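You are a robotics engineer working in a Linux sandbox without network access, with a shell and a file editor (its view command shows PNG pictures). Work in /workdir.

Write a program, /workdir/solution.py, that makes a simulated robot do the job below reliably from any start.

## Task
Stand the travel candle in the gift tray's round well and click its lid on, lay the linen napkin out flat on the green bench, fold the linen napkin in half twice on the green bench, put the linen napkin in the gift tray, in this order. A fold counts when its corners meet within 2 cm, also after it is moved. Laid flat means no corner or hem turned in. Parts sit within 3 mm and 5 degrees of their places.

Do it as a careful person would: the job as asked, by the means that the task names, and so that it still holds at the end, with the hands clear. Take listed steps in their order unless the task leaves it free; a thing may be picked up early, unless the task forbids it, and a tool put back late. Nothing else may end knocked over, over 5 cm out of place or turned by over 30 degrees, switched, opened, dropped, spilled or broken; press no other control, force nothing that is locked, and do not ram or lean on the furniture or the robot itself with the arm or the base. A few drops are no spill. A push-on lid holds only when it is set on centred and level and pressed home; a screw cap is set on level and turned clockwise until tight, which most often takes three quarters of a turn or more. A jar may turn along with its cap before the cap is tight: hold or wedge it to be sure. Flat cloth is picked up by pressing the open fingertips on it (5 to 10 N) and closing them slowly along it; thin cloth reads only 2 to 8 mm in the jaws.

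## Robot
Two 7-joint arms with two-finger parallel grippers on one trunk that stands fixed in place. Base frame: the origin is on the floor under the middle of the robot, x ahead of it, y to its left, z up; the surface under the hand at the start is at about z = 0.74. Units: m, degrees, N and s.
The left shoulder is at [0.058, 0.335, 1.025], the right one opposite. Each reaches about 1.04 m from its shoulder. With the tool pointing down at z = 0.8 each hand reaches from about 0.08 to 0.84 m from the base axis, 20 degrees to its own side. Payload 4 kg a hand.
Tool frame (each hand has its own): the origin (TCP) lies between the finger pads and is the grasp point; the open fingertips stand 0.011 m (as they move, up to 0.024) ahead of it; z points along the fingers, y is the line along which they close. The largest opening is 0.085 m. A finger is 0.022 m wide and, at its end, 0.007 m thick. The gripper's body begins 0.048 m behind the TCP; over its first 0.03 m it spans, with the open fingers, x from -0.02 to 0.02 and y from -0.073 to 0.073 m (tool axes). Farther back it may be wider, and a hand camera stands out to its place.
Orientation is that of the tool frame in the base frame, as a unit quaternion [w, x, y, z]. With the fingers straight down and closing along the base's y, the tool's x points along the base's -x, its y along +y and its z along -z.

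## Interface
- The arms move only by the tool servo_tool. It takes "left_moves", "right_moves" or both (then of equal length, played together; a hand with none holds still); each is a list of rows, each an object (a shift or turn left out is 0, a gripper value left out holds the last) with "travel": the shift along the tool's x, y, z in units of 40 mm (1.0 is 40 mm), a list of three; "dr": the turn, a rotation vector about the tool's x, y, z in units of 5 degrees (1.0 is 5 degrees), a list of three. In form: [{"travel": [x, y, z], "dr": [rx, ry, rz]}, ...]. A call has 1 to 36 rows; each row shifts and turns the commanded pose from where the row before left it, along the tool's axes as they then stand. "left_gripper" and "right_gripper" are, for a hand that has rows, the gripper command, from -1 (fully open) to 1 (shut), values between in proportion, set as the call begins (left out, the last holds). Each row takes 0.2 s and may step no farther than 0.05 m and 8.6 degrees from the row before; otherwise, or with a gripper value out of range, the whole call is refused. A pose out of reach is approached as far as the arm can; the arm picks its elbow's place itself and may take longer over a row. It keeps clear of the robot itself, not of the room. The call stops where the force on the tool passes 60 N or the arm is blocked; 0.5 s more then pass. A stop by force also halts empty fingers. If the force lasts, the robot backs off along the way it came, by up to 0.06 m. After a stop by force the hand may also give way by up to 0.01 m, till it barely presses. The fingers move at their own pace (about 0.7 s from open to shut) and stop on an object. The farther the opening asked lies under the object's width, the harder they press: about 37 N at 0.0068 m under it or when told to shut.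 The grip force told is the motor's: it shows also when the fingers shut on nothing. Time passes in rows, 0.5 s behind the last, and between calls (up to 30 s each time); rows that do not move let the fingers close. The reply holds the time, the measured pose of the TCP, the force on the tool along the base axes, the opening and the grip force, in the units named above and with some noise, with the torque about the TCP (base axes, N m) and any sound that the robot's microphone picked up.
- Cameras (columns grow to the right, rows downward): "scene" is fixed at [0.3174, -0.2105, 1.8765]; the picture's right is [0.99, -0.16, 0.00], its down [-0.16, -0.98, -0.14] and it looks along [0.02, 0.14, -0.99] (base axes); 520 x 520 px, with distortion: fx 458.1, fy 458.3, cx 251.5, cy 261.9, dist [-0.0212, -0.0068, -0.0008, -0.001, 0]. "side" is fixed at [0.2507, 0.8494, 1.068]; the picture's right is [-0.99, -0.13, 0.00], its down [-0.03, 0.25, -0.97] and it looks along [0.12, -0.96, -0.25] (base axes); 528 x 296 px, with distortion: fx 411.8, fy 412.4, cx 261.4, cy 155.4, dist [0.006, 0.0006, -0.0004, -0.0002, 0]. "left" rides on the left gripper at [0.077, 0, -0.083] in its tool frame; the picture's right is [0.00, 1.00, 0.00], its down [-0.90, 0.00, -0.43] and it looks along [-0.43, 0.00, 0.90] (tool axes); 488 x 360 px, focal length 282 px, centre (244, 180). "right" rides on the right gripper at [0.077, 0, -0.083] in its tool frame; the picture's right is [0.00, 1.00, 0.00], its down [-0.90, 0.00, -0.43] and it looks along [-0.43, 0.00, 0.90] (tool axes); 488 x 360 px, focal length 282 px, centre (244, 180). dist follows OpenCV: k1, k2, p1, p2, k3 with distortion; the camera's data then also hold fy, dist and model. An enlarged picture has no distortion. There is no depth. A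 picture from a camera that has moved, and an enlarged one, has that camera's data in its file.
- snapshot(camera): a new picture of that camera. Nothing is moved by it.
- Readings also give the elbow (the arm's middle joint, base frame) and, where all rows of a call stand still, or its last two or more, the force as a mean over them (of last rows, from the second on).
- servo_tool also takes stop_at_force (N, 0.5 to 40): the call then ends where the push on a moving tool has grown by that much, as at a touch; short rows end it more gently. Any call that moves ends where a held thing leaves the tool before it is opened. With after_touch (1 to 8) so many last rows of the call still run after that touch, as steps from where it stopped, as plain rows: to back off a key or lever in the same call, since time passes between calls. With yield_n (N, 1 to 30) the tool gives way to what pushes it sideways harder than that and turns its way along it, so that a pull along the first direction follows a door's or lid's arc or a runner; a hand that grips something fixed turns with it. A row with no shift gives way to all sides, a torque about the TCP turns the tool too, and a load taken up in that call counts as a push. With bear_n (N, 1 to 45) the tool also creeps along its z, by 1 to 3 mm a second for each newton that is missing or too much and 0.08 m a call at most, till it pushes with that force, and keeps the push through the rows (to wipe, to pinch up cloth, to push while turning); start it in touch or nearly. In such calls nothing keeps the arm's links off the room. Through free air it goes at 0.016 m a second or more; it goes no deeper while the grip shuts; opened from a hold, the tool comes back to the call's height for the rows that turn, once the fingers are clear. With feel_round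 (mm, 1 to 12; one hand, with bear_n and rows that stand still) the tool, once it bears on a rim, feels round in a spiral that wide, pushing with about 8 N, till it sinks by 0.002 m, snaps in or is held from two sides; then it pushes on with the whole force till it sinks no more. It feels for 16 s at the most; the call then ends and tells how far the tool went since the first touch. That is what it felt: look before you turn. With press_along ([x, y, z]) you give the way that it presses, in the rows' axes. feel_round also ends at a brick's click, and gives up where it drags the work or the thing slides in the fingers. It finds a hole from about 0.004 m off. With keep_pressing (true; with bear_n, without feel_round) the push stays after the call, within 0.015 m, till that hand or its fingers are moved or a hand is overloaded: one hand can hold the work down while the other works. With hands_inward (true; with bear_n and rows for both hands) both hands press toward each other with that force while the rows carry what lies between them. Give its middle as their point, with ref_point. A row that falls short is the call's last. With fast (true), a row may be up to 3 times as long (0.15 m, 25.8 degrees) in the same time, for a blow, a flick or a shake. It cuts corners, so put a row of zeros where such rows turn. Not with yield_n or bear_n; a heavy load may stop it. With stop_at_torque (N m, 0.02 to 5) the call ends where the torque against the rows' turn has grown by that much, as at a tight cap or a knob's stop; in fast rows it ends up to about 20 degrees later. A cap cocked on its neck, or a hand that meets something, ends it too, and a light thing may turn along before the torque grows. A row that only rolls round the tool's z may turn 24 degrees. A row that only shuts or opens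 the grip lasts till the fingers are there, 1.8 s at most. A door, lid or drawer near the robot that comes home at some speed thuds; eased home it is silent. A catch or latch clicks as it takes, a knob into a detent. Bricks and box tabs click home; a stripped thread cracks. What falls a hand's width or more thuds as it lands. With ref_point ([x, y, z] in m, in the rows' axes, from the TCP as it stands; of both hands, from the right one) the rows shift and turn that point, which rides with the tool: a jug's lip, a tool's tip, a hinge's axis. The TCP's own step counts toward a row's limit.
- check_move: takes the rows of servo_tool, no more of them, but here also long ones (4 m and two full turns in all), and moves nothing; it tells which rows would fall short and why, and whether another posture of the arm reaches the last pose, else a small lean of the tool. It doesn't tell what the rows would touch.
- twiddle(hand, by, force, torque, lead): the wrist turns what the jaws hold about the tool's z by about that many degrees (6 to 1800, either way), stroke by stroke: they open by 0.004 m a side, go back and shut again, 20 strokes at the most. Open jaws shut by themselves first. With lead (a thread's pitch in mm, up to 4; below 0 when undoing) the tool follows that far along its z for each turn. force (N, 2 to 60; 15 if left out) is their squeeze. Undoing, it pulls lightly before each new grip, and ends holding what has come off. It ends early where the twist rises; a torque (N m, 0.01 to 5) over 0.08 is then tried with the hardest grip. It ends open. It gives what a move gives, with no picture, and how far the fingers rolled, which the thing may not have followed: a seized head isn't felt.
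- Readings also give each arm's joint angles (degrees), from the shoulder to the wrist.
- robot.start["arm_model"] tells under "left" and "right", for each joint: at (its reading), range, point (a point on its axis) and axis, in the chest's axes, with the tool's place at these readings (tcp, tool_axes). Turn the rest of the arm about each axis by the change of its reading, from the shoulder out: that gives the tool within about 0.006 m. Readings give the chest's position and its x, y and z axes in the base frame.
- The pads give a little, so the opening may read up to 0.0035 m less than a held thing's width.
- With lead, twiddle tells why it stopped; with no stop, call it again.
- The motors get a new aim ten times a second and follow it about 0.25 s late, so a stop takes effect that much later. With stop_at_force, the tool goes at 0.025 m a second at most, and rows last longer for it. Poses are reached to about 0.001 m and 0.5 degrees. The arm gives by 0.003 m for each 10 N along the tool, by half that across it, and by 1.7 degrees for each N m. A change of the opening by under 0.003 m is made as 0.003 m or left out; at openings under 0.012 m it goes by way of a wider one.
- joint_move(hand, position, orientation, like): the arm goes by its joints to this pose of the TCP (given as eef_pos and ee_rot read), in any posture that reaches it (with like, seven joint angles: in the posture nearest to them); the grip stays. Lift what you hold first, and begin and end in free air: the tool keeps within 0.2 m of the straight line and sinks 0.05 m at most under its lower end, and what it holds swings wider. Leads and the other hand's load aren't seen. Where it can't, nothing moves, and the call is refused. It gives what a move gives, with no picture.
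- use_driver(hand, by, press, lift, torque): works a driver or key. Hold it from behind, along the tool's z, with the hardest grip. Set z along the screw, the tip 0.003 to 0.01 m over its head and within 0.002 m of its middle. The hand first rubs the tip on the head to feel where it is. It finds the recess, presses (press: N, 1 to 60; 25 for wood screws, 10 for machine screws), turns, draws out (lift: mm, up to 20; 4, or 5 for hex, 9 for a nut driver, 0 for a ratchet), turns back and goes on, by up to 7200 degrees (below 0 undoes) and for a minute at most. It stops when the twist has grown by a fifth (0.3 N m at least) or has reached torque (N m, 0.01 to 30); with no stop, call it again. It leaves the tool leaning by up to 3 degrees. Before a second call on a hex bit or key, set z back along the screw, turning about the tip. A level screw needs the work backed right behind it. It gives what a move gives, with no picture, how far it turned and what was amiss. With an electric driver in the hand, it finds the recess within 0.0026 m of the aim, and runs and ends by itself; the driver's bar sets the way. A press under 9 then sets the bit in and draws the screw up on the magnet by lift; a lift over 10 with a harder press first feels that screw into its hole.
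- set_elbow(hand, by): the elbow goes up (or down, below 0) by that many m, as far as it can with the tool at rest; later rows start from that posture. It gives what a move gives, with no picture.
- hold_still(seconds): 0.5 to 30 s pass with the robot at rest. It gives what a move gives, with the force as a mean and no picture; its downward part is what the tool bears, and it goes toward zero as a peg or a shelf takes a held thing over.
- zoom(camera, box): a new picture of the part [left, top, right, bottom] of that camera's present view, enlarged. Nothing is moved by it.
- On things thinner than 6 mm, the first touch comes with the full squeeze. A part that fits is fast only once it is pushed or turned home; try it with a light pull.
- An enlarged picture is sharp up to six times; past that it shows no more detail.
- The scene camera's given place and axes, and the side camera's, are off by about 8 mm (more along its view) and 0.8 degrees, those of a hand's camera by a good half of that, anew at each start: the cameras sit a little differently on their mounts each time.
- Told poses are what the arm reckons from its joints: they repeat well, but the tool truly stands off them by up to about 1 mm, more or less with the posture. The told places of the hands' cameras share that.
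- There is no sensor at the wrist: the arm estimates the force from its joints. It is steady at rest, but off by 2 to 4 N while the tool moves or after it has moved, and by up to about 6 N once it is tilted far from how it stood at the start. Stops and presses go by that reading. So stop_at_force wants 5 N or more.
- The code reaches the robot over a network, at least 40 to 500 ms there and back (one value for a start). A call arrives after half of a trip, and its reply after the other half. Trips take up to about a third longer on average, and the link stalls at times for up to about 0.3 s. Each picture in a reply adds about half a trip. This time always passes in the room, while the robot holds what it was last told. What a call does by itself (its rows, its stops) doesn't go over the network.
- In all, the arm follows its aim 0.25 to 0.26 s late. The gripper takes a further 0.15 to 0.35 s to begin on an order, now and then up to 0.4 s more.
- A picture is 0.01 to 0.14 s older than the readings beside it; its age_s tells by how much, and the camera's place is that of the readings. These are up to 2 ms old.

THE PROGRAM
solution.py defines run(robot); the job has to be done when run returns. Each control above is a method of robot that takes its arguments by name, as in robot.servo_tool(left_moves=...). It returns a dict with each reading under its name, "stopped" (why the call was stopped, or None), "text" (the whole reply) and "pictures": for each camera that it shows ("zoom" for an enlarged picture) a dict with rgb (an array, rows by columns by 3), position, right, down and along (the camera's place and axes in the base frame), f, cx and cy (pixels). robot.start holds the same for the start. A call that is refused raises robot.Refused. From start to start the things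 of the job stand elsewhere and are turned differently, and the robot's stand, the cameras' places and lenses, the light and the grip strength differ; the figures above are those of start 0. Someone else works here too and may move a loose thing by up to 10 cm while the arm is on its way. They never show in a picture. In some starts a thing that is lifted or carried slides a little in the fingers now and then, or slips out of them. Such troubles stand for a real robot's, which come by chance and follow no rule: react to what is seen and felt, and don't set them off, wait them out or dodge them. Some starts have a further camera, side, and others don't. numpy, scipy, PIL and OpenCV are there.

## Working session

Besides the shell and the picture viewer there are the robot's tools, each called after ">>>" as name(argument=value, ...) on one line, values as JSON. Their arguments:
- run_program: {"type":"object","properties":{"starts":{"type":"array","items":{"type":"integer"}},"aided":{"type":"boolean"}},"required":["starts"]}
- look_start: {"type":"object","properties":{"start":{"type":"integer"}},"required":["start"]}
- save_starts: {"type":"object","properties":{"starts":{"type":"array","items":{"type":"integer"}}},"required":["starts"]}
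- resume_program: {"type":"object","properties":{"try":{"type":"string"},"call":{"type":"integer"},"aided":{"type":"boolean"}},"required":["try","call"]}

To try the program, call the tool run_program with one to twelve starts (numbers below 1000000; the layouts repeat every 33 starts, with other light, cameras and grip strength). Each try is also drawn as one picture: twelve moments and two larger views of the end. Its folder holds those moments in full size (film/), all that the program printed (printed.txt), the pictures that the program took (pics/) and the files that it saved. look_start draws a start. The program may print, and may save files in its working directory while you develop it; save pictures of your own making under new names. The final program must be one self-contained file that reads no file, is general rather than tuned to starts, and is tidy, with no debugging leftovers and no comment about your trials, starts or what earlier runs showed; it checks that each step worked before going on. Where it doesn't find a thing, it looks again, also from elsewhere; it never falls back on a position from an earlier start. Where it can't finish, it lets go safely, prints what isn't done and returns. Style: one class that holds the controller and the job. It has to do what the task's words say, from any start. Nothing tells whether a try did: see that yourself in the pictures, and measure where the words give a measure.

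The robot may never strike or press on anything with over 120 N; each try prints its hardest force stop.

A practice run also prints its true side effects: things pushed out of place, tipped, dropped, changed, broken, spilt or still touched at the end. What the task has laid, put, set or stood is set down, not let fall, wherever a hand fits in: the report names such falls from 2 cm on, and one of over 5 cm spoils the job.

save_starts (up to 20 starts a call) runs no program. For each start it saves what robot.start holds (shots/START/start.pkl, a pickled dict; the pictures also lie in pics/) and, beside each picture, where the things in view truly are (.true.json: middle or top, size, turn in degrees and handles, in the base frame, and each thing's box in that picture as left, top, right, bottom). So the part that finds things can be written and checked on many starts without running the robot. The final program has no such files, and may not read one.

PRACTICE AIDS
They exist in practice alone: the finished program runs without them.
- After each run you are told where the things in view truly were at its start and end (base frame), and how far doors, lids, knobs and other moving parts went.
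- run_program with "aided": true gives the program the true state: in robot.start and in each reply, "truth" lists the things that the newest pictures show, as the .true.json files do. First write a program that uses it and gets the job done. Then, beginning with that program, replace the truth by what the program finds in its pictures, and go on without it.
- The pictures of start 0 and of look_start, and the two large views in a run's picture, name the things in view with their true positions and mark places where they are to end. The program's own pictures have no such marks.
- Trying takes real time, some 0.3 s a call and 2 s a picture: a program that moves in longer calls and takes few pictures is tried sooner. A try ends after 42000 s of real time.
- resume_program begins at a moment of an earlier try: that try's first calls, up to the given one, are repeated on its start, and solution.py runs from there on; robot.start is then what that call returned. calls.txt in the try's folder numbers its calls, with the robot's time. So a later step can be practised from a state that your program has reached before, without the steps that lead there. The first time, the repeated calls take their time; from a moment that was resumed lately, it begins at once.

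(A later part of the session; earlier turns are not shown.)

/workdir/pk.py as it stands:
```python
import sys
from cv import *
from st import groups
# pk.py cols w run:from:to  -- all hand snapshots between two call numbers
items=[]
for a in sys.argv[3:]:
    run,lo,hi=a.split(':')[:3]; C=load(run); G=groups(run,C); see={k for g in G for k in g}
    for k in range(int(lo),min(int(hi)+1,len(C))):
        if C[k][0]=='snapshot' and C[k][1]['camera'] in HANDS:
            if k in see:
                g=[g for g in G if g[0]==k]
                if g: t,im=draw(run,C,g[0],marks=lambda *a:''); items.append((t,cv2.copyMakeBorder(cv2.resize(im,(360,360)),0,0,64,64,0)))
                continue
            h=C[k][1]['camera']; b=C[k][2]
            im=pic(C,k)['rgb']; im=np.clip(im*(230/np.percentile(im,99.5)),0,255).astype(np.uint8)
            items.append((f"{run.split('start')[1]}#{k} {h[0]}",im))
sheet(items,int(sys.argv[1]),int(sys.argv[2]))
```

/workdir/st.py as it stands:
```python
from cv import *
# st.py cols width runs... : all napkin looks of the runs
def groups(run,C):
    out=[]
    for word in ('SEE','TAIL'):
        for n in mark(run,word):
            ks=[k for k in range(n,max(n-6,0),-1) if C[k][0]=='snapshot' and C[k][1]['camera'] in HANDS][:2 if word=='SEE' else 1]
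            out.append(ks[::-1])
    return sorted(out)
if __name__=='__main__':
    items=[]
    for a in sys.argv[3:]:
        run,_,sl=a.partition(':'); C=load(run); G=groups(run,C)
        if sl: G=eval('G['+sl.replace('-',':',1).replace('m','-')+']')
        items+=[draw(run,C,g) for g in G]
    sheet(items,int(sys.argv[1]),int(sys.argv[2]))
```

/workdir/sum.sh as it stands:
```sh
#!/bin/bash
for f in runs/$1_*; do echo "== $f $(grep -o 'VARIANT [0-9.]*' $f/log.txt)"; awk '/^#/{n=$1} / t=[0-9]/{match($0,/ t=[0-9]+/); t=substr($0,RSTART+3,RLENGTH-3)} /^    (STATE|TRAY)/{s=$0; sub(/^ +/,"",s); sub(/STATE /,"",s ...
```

>>> run_program(starts=[935,946,930,929,951,939,940,938,941,948,954,956], aided=true)

```text
start 935: the program ran to its end; ended at 1550 s after 631 calls; force stops 0; side effects: none; picture: runs/024_start935/film.png
truly, at the start (base frame, m): travel candle middle [0.407, 0.175, 0.76], turned 5.0 degrees; travel candle lid middle [0.37, 0.056, 0.746], turned -171.0 degrees; linen napkin middle [0.612, 0.148, 0.76], its own corners [[0.503, 0.16, 0.741], [0.579, 0.078, 0.741], [0.593, 0.055, 0.744], [0.71, 0.26, 0.741]], 27% lying open; green bench top [0.644, -0.1, 0.74], turned -90.0 degrees; gift tray top [0.532, -0.435, 0.745], turned -90.0 degrees; gift tray middle [0.499, -0.435, 0.752], turned -90.0 degrees
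truly, at the end (base frame, m): travel candle middle [0.405, 0.212, 0.764], turned -50.0 degrees; travel candle lid middle [0.338, -0.007, 0.746], turned 148.0 degrees; linen napkin middle [0.577, -0.007, 0.742], its own corners [[0.413, 0.163, 0.742], [0.747, 0.159, 0.741], [0.742, -0.171, 0.741], [0.415, -0.168, 0.75]], 99% lying open; green bench top [0.644, -0.1, 0.74], turned -90.0 degrees; gift tray top [0.532, -0.435, 0.745], turned -90.0 degrees; gift tray middle [0.499, -0.435, 0.752], turned -90.0 degrees
Stopped: the napkin does not come to lie flat. Not done: lay the napkin flat, fold it twice and put it in the tray.

start 946: the program ran to its end; ended at 1529 s after 652 calls; force stops 0; side effects: none; picture: runs/024_start946/film.png
truly, at the start (base frame, m): travel candle middle [0.457, 0.263, 0.76], turned -142.0 degrees; travel candle lid middle [0.452, 0.182, 0.746], turned -170.0 degrees; linen napkin middle [0.622, 0.34, 0.762], its own corners [[0.515, 0.38, 0.748], [0.596, 0.27, 0.741], [0.602, 0.273, 0.756], [0.705, 0.452, 0.748]], 22% lying open; green bench top [0.694, 0.0, 0.74], turned -90.0 degrees; gift tray top [0.582, -0.335, 0.745], turned -90.0 degrees; gift tray middle [0.549, -0.335, 0.752], turned -90.0 degrees
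truly, at the end (base frame, m): travel candle middle [0.459, 0.274, 0.76], turned -145.0 degrees; travel candle lid middle [0.448, 0.222, 0.746], turned -143.0 degrees; linen napkin middle [0.635, -0.003, 0.743], its own corners [[0.761, -0.194, 0.742], [0.439, -0.121, 0.747], [0.517, 0.193, 0.744], [0.811, 0.097, 0.741]], 90% lying open; green bench top [0.694, 0.0, 0.74], turned -90.0 degrees; gift tray top [0.582, -0.335, 0.745], turned -90.0 degrees; gift tray middle [0.549, -0.335, 0.752], turned -90.0 degrees
Stopped: the napkin does not come to lie flat. Not done: lay the napkin flat, fold it twice and put it in the tray.

start 930: the program ran to its end; ended at 1496 s after 617 calls; force stops 0; side effects: none; picture: runs/024_start930/film.png
truly, at the start (base frame, m): travel candle middle [0.356, 0.125, 0.76], turned 0.0 degrees; travel candle lid middle [0.462, 0.41, 0.746], turned -117.0 degrees; linen napkin middle [0.587, 0.197, 0.764], its own corners [[0.507, 0.243, 0.741], [0.527, 0.138, 0.741], [0.529, 0.119, 0.756], [0.693, 0.272, 0.741]], 19% lying open; green bench top [0.644, -0.05, 0.74], turned -90.0 degrees; gift tray top [0.532, -0.385, 0.745], turned -90.0 degrees; gift tray middle [0.499, -0.385, 0.752], turned -90.0 degrees
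truly, at the end (base frame, m): travel candle middle [0.371, 0.202, 0.76], turned 74.0 degrees; travel candle lid middle [0.462, 0.41, 0.746], turned -117.0 degrees; linen napkin middle [0.529, -0.374, 0.748], its own corners [[0.451, -0.292, 0.75], [0.456, -0.291, 0.75], [0.447, -0.302, 0.746], [0.455, -0.298, 0.757]], 27% lying open; green bench top [0.644, -0.05, 0.74], turned -90.0 degrees; gift tray top [0.532, -0.385, 0.745], turned -90.0 degrees; gift tray middle [0.499, -0.385, 0.752], turned -90.0 degrees
The candle stands closed in the well, and the napkin lies folded in the tray.

start 929: the program ran to its end; ended at 1537 s after 601 calls; force stops 0; side effects: none; picture: runs/024_start929/film.png
truly, at the start (base frame, m): travel candle middle [0.568, 0.113, 0.76], turned 24.0 degrees; travel candle lid middle [0.422, 0.201, 0.746], turned -15.0 degrees; linen napkin middle [0.697, 0.3, 0.762], its own corners [[0.602, 0.315, 0.753], [0.67, 0.239, 0.741], [0.683, 0.21, 0.792], [0.754, 0.43, 0.746]], 23% lying open; green bench top [0.694, 0.0, 0.74], turned -90.0 degrees; gift tray top [0.582, -0.335, 0.745], turned -90.0 degrees; gift tray middle [0.549, -0.335, 0.752], turned -90.0 degrees
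truly, at the end (base frame, m): travel candle middle [0.598, 0.11, 0.76], turned 25.0 degrees; travel candle lid middle [0.42, 0.202, 0.746], turned -17.0 degrees; linen napkin middle [0.617, -0.006, 0.746], its own corners [[0.449, -0.173, 0.741], [0.779, -0.164, 0.741], [0.772, 0.17, 0.741], [0.479, 0.158, 0.75]], 93% lying open; green bench top [0.694, 0.0, 0.74], turned -90.0 degrees; gift tray top [0.582, -0.335, 0.745], turned -90.0 degrees; gift tray middle [0.549, -0.335, 0.752], turned -90.0 degrees
Stopped: the napkin does not come to lie flat. Not done: lay the napkin flat, fold it twice and put it in the tray.

start 951: the program ran to its end; ended at 1519 s after 634 calls; force stops 0; side effects: none; picture: runs/024_start951/film.png
truly, at the start (base frame, m): travel candle middle [0.376, 0.345, 0.76], turned -57.0 degrees; travel candle lid middle [0.385, 0.047, 0.746], turned -100.0 degrees; linen napkin middle [0.595, 0.286, 0.761], its own corners [[0.486, 0.283, 0.741], [0.572, 0.216, 0.741], [0.586, 0.202, 0.747], [0.645, 0.425, 0.741]], 25% lying open; green bench top [0.644, -0.05, 0.74], turned -90.0 degrees; gift tray top [0.532, -0.385, 0.745], turned -90.0 degrees; gift tray middle [0.499, -0.385, 0.752], turned -90.0 degrees
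truly, at the end (base frame, m): travel candle middle [0.376, 0.345, 0.76], turned -57.0 degrees; travel candle lid middle [0.323, 0.13, 0.746], turned -94.0 degrees; linen napkin middle [0.491, 0.001, 0.742], its own corners [[0.638, -0.184, 0.741], [0.32, -0.151, 0.747], [0.346, 0.178, 0.741], [0.669, 0.145, 0.743]], 95% lying open; green bench top [0.644, -0.05, 0.74], turned -90.0 degrees; gift tray top [0.532, -0.385, 0.745], turned -90.0 degrees; gift tray middle [0.499, -0.385, 0.752], turned -90.0 degrees
Stopped: the napkin does not come to lie flat. Not done: lay the napkin flat, fold it twice and put it in the tray.

start 939: the program ran to its end; ended at 1541 s after 623 calls; force stops 0; side effects: none; picture: runs/024_start939/film.png
truly, at the start (base frame, m): travel candle middle [0.354, 0.172, 0.76], turned -53.0 degrees; travel candle lid middle [0.352, -0.125, 0.746], turned 34.0 degrees; linen napkin middle [0.523, 0.15, 0.762], its own corners [[0.418, 0.174, 0.762], [0.484, 0.075, 0.741], [0.527, 0.095, 0.802], [0.578, 0.267, 0.746]], 22% lying open; green bench top [0.594, -0.2, 0.74], turned -90.0 degrees; gift tray top [0.482, -0.535, 0.745], turned -90.0 degrees; gift tray middle [0.449, -0.535, 0.752], turned -90.0 degrees
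truly, at the end (base frame, m): travel candle middle [0.328, 0.203, 0.76], turned -43.0 degrees; travel candle lid middle [0.316, -0.141, 0.746], turned 40.0 degrees; linen napkin middle [0.508, 0.003, 0.742], its own corners [[0.344, 0.169, 0.741], [0.67, 0.154, 0.754], [0.675, -0.162, 0.741], [0.342, -0.165, 0.741]], 97% lying open; green bench top [0.594, -0.2, 0.74], turned -90.0 degrees; gift tray top [0.482, -0.535, 0.745], turned -90.0 degrees
Stopped: the napkin does not come to lie flat. Not done: lay the napkin flat, fold it twice and put it in the tray.

start 940: the program ran to its end; ended at 1504 s after 624 calls; force stops 0; side effects: none; picture: runs/024_start940/film.png
truly, at the start (base frame, m): travel candle middle [0.622, 0.247, 0.76], turned 171.0 degrees; travel candle lid middle [0.495, -0.01, 0.746], turned 18.0 degrees; linen napkin middle [0.701, 0.162, 0.763], its own corners [[0.622, 0.193, 0.748], [0.639, 0.092, 0.741], [0.672, 0.086, 0.741], [0.794, 0.272, 0.741]], 22% lying open; green bench top [0.744, -0.15, 0.74], turned -90.0 degrees; gift tray top [0.632, -0.485, 0.745], turned -90.0 degrees; gift tray middle [0.599, -0.485, 0.752], turned -90.0 degrees
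truly, at the end (base frame, m): travel candle middle [0.622, 0.247, 0.76], turned 171.0 degrees; travel candle lid middle [0.604, -0.042, 0.746], turned 26.0 degrees; linen napkin middle [0.519, 0.02, 0.742], its own corners [[0.441, 0.189, 0.742], [0.445, 0.188, 0.741], [0.443, -0.15, 0.741], [0.442, -0.143, 0.741]], 51% lying open; green bench top [0.744, -0.15, 0.74], turned -90.0 degrees; gift tray top [0.632, -0.485, 0.745], turned -90.0 degrees
The candle stands closed in the well, and the napkin lies folded in the tray.

start 938: the program ran to its end; ended at 1355 s after 521 calls; force stops 0; side effects: none; picture: runs/024_start938/film.png
truly, at the start (base frame, m): travel candle middle [0.587, 0.341, 0.76], turned 126.0 degrees; travel candle lid middle [0.499, 0.113, 0.746], turned 3.0 degrees; linen napkin middle [0.716, 0.258, 0.761], its own corners [[0.608, 0.264, 0.741], [0.689, 0.188, 0.741], [0.697, 0.175, 0.765], [0.797, 0.393, 0.741]], 26% lying open; green bench top [0.744, -0.05, 0.74], turned -90.0 degrees; gift tray top [0.632, -0.385, 0.745], turned -90.0 degrees; gift tray middle [0.599, -0.385, 0.752], turned -90.0 degrees
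truly, at the end (base frame, m): travel candle middle [0.587, 0.341, 0.76], turned 126.0 degrees; travel candle lid middle [0.663, 0.058, 0.746], turned 8.0 degrees; linen napkin middle [0.56, 0.007, 0.744], its own corners [[0.5, -0.088, 0.741], [0.556, -0.025, 0.74], [0.497, -0.085, 0.742], [0.496, -0.081, 0.741]], 25% lying open; green bench top [0.744, -0.05, 0.74], turned -90.0 degrees; gift tray top [0.632, -0.385, 0.745], turned -90.0 degrees; gift tray middle [0.599, -0.385, 0.752], turned -90.0 degrees
The candle stands closed in the well, and the napkin lies folded in the tray.

start 941: the program ran to its end; ended at 1551 s after 631 calls; force stops 0; side effects: none; picture: runs/024_start941/film.png
truly, at the start (base frame, m): travel candle middle [0.614, 0.074, 0.76], turned 70.0 degrees; travel candle lid middle [0.536, 0.258, 0.746], turned 24.0 degrees; linen napkin middle [0.681, 0.234, 0.761], its own corners [[0.563, 0.252, 0.748], [0.65, 0.167, 0.741], [0.732, 0.124, 0.742], [0.717, 0.366, 0.741]], 30% lying open; green bench top [0.744, -0.05, 0.74], turned -90.0 degrees; gift tray top [0.632, -0.385, 0.745], turned -90.0 degrees; gift tray middle [0.599, -0.385, 0.752], turned -90.0 degrees
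truly, at the end (base frame, m): travel candle middle [0.588, 0.064, 0.76], turned 73.0 degrees; travel candle lid middle [0.536, 0.258, 0.746], turned 24.0 degrees; linen napkin middle [0.682, -0.003, 0.746], its own corners [[0.519, 0.127, 0.741], [0.54, -0.179, 0.741], [0.797, -0.14, 0.745], [0.795, 0.169, 0.741]], 82% lying open; green bench top [0.744, -0.05, 0.74], turned -90.0 degrees; gift tray top [0.632, -0.385, 0.745], turned -90.0 degrees; gift tray middle [0.599, -0.385, 0.752], turned -90.0 degrees
Stopped: the napkin does not come to lie flat. Not done: lay the napkin flat, fold it twice and put it in the tray.

start 948: the program ran to its end; ended at 1544 s after 687 calls; force stops 0; side effects: gift lid on the floor; picture: runs/024_start948/film.png
truly, at the start (base frame, m): travel candle middle [0.432, 0.262, 0.76], turned -105.0 degrees; travel candle lid middle [0.533, 0.031, 0.746], turned -14.0 degrees; linen napkin middle [0.639, 0.254, 0.764], its own corners [[0.529, 0.258, 0.741], [0.622, 0.187, 0.741], [0.62, 0.195, 0.783], [0.672, 0.384, 0.741]], 23% lying open; green bench top [0.694, 0.0, 0.74], turned -90.0 degrees; gift tray top [0.582, -0.335, 0.745], turned -90.0 degrees; gift tray middle [0.549, -0.335, 0.752], turned -90.0 degrees
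truly, at the end (base frame, m): travel candle middle [0.432, 0.262, 0.76], turned -105.0 degrees; travel candle lid middle [-5.029, -0.445, 0.027], turned -178.0 degrees; linen napkin middle [0.706, 0.06, 0.75], its own corners [[0.584, 0.18, 0.751], [0.588, 0.036, 0.743], [0.769, -0.125, 0.749], [0.787, -0.026, 0.744]], 42% lying open; green bench top [0.694, 0.0, 0.74], turned -90.0 degrees; gift tray top [0.582, -0.335, 0.745], turned -90.0 degrees; gift tray middle [0.549, -0.335, 0.752], turned -90.0 degrees
Stopped: the napkin does not come to lie flat. Not done: lay the napkin flat, fold it twice and put it in the tray.

start 954: the program ran to its end; ended at 1476 s after 617 calls; force stops 0; side effects: gift tin on the floor; picture: runs/024_start954/film.png
truly, at the start (base frame, m): travel candle middle [0.425, 0.055, 0.76], turned -83.0 degrees; travel candle lid middle [0.407, 0.188, 0.746], turned 82.0 degrees; linen napkin middle [0.664, 0.359, 0.761], its own corners [[0.571, 0.398, 0.741], [0.597, 0.304, 0.754], [0.614, 0.316, 0.756], [0.802, 0.356, 0.74]], 22% lying open; green bench top [0.694, 0.0, 0.74], turned -90.0 degrees; gift tray top [0.582, -0.335, 0.745], turned -90.0 degrees; gift tray middle [0.549, -0.335, 0.752], turned -90.0 degrees
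truly, at the end (base frame, m): travel candle middle [0.739, 0.446, 0.025], turned 50.0 degrees; travel candle lid middle [0.38, 0.201, 0.746], turned 61.0 degrees; linen napkin middle [0.58, -0.335, 0.748], its own corners [[0.54, -0.24, 0.747], [0.509, -0.238, 0.746], [0.508, -0.242, 0.746], [0.536, -0.245, 0.746]], 27% lying open; green bench top [0.694, 0.0, 0.74], turned -90.0 degrees; gift tray top [0.582, -0.335, 0.745], turned -90.0 degrees; gift tray middle [0.549, -0.335, 0.752], turned -90.0 degrees
The candle stands closed in the well, and the napkin lies folded in the tray.

start 956: the program ran to its end; ended at 1334 s after 614 calls; force stops 0; side effects: none; picture: runs/024_start956/film.png
truly, at the start (base frame, m): travel candle middle [0.415, 0.389, 0.76], turned 2.0 degrees; travel candle lid middle [0.357, 0.207, 0.746], turned 140.0 degrees; linen napkin middle [0.545, 0.167, 0.761], its own corners [[0.458, 0.204, 0.743], [0.489, 0.108, 0.741], [0.536, 0.083, 0.799], [0.632, 0.277, 0.741]], 23% lying open; green bench top [0.594, -0.1, 0.74], turned -90.0 degrees; gift tray top [0.482, -0.435, 0.745], turned -90.0 degrees; gift tray middle [0.449, -0.435, 0.752], turned -90.0 degrees
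truly, at the end (base frame, m): travel candle middle [0.415, 0.389, 0.76], turned 2.0 degrees; travel candle lid middle [0.357, 0.207, 0.746], turned 140.0 degrees; linen napkin middle [0.48, -0.423, 0.748], its own corners [[0.405, -0.341, 0.751], [0.403, -0.344, 0.746], [0.4, -0.348, 0.746], [0.408, -0.34, 0.752]], 26% lying open; green bench top [0.594, -0.1, 0.74], turned -90.0 degrees; gift tray top [0.482, -0.435, 0.745], turned -90.0 degrees; gift tray middle [0.449, -0.435, 0.752], turned -90.0 degrees
The candle stands closed in the well, and the napkin lies folded in the tray.
```

```bash
cd /workdir; for f in runs/024_*; do grep -h "RESULT" $f/log.txt | sed "s/^    RESULT/${f##*start}/"; done | sort -k2,2 -k3,3 | cut -c1-150; for f in runs/024_*; do grep MINUTES $f/log.txt | tail -1; done | tr -d '\n'
```

```text
930 A k0 W 2.4 3.2 | before 161 169 167 172 | tent 155 163 156 160 | after 110 119 114 111 | x -12 -16 -20 -26
948 A k0 W 2.1 3.2 | before 167 169 167 168 | tent 154 155 158 158 | after 114 119 117 115 | x -14 -11  10   8
956 A k0 W 3.2 2.8 | before 167 171 167 170 | tent 158 162 157 160 | after 117 131 124 117 | x -12  -8  -4 -15
954 A k1 W 2.0 2.0 | before 151 165 170 159 | tent 152 163 159 150 | after 112 144 143  95 | x  -4   8   6 -37
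939 A k2 W 3.3 3.0 | before 167 163 166 149 | tent 169 166 150 139 | after 120 124 122  92 | x -25 -23   6 -25
940 A k2 W 2.4 10.4 | before 165 161 173 157 | tent 162 156 165 156 | after 134 136 148 114 | x   1   4  12 -30
948 A k2 W 2.3 3.2 | before 149 169 163 163 | tent 140 149 138 138 | after  87 113  95  80 | x -30  -1  -8 -41
956 A k2 W 2.8 3.6 | before 162 164 164 164 | tent 147 152 161 160 | after 115 119 120 118 | x   8   2 -11 -11
938 C k0 W 3.3 3.3 | before 169 167 171 165 | tent 146 145 156 150 | after  98 100 106  99 | x -28 -23 -17 -15
954 C k0 W 2.6 3.3 | before 170 169 167 162 | tent 143 143 151 147 | after 100 102 102  97 | x -28 -24   4   4
956 C k0 W 2.8 3.2 | before 168 170 166 170 | tent 152 153 143 147 | after 100 102 101 100 | x -24 -23 -19 -24
948 C k1 W 2.8 3.2 | before 160 163 163 162 | tent 143 146 162 161 | after 104 110 119 113 | x  -5  -3 -11 -11
956 C k1 W 3.2 3.2 | before 161 164 166 163 | tent 137 141 137 139 | after  75  79  78  75 | x -27 -30 -20 -29
939 C k3 W 3.3 3.3 | before 151 159 162 130 | tent 143 149 130 108 | after 115 129  58  29 | x  -0   4 -21 -39
940 C k3 W 2.4 3.2 | before 167 158 174 153 | tent 153 143 148 134 | after 112 109  95  70 | x  -1   2 -17 -40
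935 D k0 W 3.6 4.8 | before 168 168 170 165 | tent 157 159 160 155 | after 136 138 139 135 | x  -6  -8  -6  -6
939 D k0 W 3.7 2.2 | before 168 171 165 169 | tent 161 163 150 153 | after 123 132 132 105 | x  18  24 -15 -41
940 D k0 W 2.0 2.0 | before 168 164 169 168 | tent 160 156 163 163 | after 138 145 144 137 | x -18  -2 -10 -19
940 D k0 W 2.4 1.5 | before 161 166 168 170 | tent 156 160 163 164 | after 137 150 151 140 | x  -4   5  -4 -15
948 D k0 W 1.6 2.1 | before 166 169 167 170 | tent 156 163 155 151 | after 111 155 140 134 | x  -5  13  -2 -11
956 D k0 W 2.8 3.6 | before 168 168 170 168 | tent 157 156 160 159 | after 136 134 130 126 | x  -4  -9 -15 -16
946 E k0 W 4.0 2.9 | before 168 166 171 160 | tent 160 157 162 150 | after 118 119 119 109 | x -26 -22 -29 -27
954 E k0 W 1.7 2.3 | before 167 172 168 169 | tent 154 165 157 154 | after 110 132 133 110 | x -16 -12 -16 -29
935 E k1 W 2.9 3.6 | before 166 167 166 167 | tent 156 158 160 160 | after 116 118 120 118 | x -24 -25 -19 -18
939 E k1 W 1.9 3.0 | before 168 169 167 148 | tent 168 168 153 142 | after 113 117 130 114 | x -28 -25   9 -17
940 E k1 W 2.8 2.4 | before 160 164 165 167 | tent 160 162 162 161 | after 135 150 145 110 | x  -3  10  -5 -32
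948 E k1 W 12.0 10.3 | before 161 171 162 173 | tent 146 160 153 159 | after 108 149 140 109 | x -25   8  -7 -48
956 E k1 W 3.2 2.8 | before 168 167 169 168 | tent 157 158 158 156 | after 113 115 109 102 | x -24 -25 -28 -29
    MINUTES 67.9459    MINUTES 53.2353    MINUTES 66.9234    MINUTES 63.9541    MINUTES 61.1197    MINUTES 66.7189    MINUTES 66.0179    MINUTES 63.8175    MINUTES 67.7305    MINUTES 58.5271    MINUTES 58.6038    MINUTES 63.0204
```

```bash
cd /workdir; ./sum.sh 024 | sed 's/ 0\.[0-9]* top/ t/g' | cut -c1-520
```

```text
== runs/024_start929 VARIANT 0.358
end 1536
== runs/024_start930 VARIANT 0.308

  FLAT@1335 W1.9/1.9 #551{[172,341] h7 t13 [14,5]} F2 W2.4/3.2 #582{[173,175] h11 t16 [4,25,11,27,11,24]} #608{TRAY [168,172] h5 t23 [5,11,10,15,10,14] True 0.0 1495.2} end 1495
== runs/024_start935 VARIANT 0.308

  FLAT@354 W2.0/2.0 #160{[175,339] h7 t9 [5,1]} F2 #195{[177,334] h12 t15 [1,2]} F2 #228{[186,331] h32 t22 [2,2]} end 1549
== runs/024_start938 VARIANT 0.406

  FLAT@655 W2.1/2.1 #249{[205,340] h41 t20 [14,3]} 
  FLAT@775 W2.1/2.1 #301{[210,339] h42 t17 [12,3]} 
  FLAT@886 W2.1/2.1 #353{[214,339] h45 t15 [12,3]} 
  FLAT@1251 W2.1/2.1 #490{[178,340] h13 t11 [12,5]} F2 W3.3/3.3 #521{[169,225] h52 t16 [84,4,8,84,82,4]} end 1354
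== runs/024_start939 VARIANT 0.258

  FLAT@942 W1.9/1.9 #380{[174,342] h9 t9 [4,4]} F2 #415{[181,333] h25 t22 [4,34]} F2 #447{[180,332] h27 t27 [4,30]} F2 #482{[175,325] h27 t21 [7,43]} F2 #515{[184,284] h26 t38 [7,32]} end 1541
== runs/024_start940 VARIANT 0.41

  FLAT@282 W2.0/2.0 #123{[175,338] h9 t19 [13,2]} F2 #158{[173,333] h12 t30 [13,20]} F2 #193{[172,341] h16 t17 [12,29]} F2 #228{[182,345] h21 t17 [15,41]} F2 #263{[180,316] h21 t29 [11,34]} 
  FLAT@1095 W2.0/2.0 #457{[176,340] h24 t36 [7,7]} F2 #490{[187,342] h29 t27 [13,9]} 
  FLAT@1336 W2.0/2.0 #563{[194,342] h26 t27 [5,4]} 
  FLAT@1472 W2.0/2.0 #624{[195,342] h28 t27 [4,7]} end 1502
== runs/024_start941 VARIANT 0.408
end 1551
== runs/024_start946 VARIANT 0.356

  FLAT@541 W1.9/1.9 #253{[173,343] h10 t12 [16,4]} F2 #286{[179,495] h115 t19 [13,2]} 
  FLAT@1066 W1.9/1.9 #468{[173,502] h107 t13 [8,13]} 
  FLAT@1335 W1.9/1.9 #583{[174,499] h111 t10 [6,10]} end 1529
== runs/024_start948 VARIANT 0.358

  FLAT@646 W2.1/2.1 #276{[173,339] h8 t9 [3,1]} F2 #311{[184,325] h29 t31 [4,1]} F2 #343{[182,258] h38 t45 [1,4]} 
  FLAT@1017 W2.1/2.1 #457{[172,341] h7 t11 [4,4]} F2 #490{[173,345] h19 t23 [19,15]} F2 #522{[181,341] h21 t20 [39,36]} F2 #555{[184,339] h34 t23 [34,32]} end 1543
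== runs/024_start951 VARIANT 0.308
end 1519
== runs/024_start954 VARIANT 0.356

  FLAT@881 W2.0/2.0 #364{[174,340] h9 t10 [3,5]} F2 #397{[173,339] h11 t17 [14,15]} F2 #430{[186,338] h20 t22 [44,6]} 
  FLAT@1312 W2.0/2.0 #557{[173,339] h8 t7 [5,3]} F2 W2.6/3.3 #588{[168,201] h32 t30 [34,35,19,2,37,38]} #612{TRAY [170,189] h26 t31 [31,32,6,4,28,28] False 0.0015 1474.5} end 1474
== runs/024_start956 VARIANT 0.258

  FLAT@347 W2.0/2.0 #157{[172,342] h7 t7 [7,4]} F2 #190{[173,329] h12 t17 [6,10]} F2 #224{[172,274] h26 t38 [9,13]} 
  FLAT@772 W2.0/2.0 #347{[172,338] h8 t9 [8,2]} F2 #381{[176,336] h16 t14 [9,1]} F2 #414{[181,327] h16 t20 [12,1]} F2 #448{[191,293] h28 t33 [11,2]} 
  FLAT@1175 W2.0/2.0 #555{[172,342] h7 t8 [4,4]} F2 W2.8/3.2 #586{[175,176] h11 t18 [6,25,5,18,11,29]} #610{TRAY [170,172] h5 t20 [6,10,3,5,9,13] True 0.0 1333.5} end 1333
```

```bash
cd /workdir; cat > an30.py <<'E'
import re,glob,ast,sys,numpy as np
for f in sorted(glob.glob(f'runs/{sys.argv[1]}*/log.txt')):
    c=None;P={};st=0
    def show(tag):
        d=c[order]; mid=d.mean(0)
        print(f[14:17],n,tag.ljust(8),'x',*('%4.0f'%v for v in (d[:,0]-mid[0])*1e3),' y',*('%4.0f'%v for v in (d[:,1]-mid[1])*1e3),' z',*('%2.0f'%v for v in d[:,2]*1e3-741),' mid',np.round(mid[:2],3),'r',P['r'])
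    for l in open(f):
        m=re.search(r'nap (\[\[.*\]\]) open ([\d.]+)',l)
        if m: c=np.array(ast.literal_eval(m[1]))
        if l.startswith('#'):
            n=int(l.split()[0][1:])
            for h,p in re.findall(r'\| ([lr]) (\[.*?\])',l): P[h]=np.array(ast.literal_eval(p))
        if l.startswith('    FLAT'):
            near, far = np.argsort(c[:, 0])[:2], np.argsort(c[:, 0])[2:]
            near, far = near[np.argsort(-c[near, 1])], far[np.argsort(-c[far, 1])]
            order=[near[0], far[0], far[1], near[1]]
        if l.startswith('    BEFORE RELEASE'): show('held'); st=1
        if st==1 and l.startswith('    STATE'): show('laid'); st=2
        if st==2 and l.startswith('    W scoop'): show('scooped'); st=3
        if st and l.startswith('    TRAY'): show('tray'); st=0
E
python an30.py 024; python pk.py 4 470 024_start930:556:608 024_start956:560:610
```

```text
930 575 held     x    0   -7   -9   16  y    4   -3    3   -4  z 12  4  3  0  mid [ 0.391 -0.08 ] r [ 0.505  -0.044   0.7718]
930 582 laid     x   -1   -7   -8   17  y    5   -1    3   -6  z 11  4  3  0  mid [ 0.391 -0.074] r [ 0.4426 -0.1097  1.0606]
930 598 scooped  x   -1   -7   -9   16  y    5   -1    3   -6  z 12  4  4  0  mid [ 0.387 -0.075] r [0.5247 0.0201 0.7666]
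930 608 tray     x    3   -1    4   -5  y   -2    4    5   -6  z 16  9  9  5  mid [ 0.452 -0.296] r [ 0.5029 -0.3842  0.9995]
938 514 held     x  -14  -15  -11   41  y  -14  -11  -20   46  z  0  0  0 -1  mid [ 0.51  -0.071] r [ 0.6033 -0.0401  0.773 ]
938 521 laid     x  -15  -16  -12   44  y  -15  -11  -18   45  z  1  0  0 -1  mid [ 0.512 -0.07 ] r [ 0.5404 -0.1103  1.06  ]
954 581 held     x    1   -2  -10   11  y  -19  -16   18   17  z  0  0  0  0  mid [ 0.453 -0.074] r [ 0.5524 -0.0412  0.7728]
954 588 laid     x   -3   -4   -6   13  y  -18  -16   17   16  z  1  0  0  0  mid [ 0.469 -0.076] r [ 0.4907 -0.1094  1.0606]
954 602 scooped  x   -3   -4   -6   13  y  -15  -15   17   14  z  1  0  0  0  mid [ 0.458 -0.068] r [0.5722 0.0358 0.7667]
954 612 tray     x  -15  -14   17   13  y   -1    3    1   -4  z  5  5  6  5  mid [ 0.523 -0.241] r [ 0.5514 -0.3366  1.0001]
956 579 held     x   -9   -6   -2   16  y    6    0   -1   -5  z  2  1  0  0  mid [ 0.362 -0.091] r [ 0.455  -0.0397  0.7737]
956 586 laid     x  -10   -7   -1   17  y    4    1   -0   -4  z  5  2  0  0  mid [ 0.367 -0.093] r [ 0.3921 -0.1103  1.0604]
956 600 scooped  x  -10   -6   -1   18  y    3    1    0   -4  z  5  2  0  0  mid [ 0.365 -0.093] r [0.4805 0.0199 0.7658]
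956 610 tray     x    4    1   -1   -4  y    3    2   -1   -5  z 11 10  5  5  mid [ 0.404 -0.343] r [ 0.453  -0.4357  1.0005]
```

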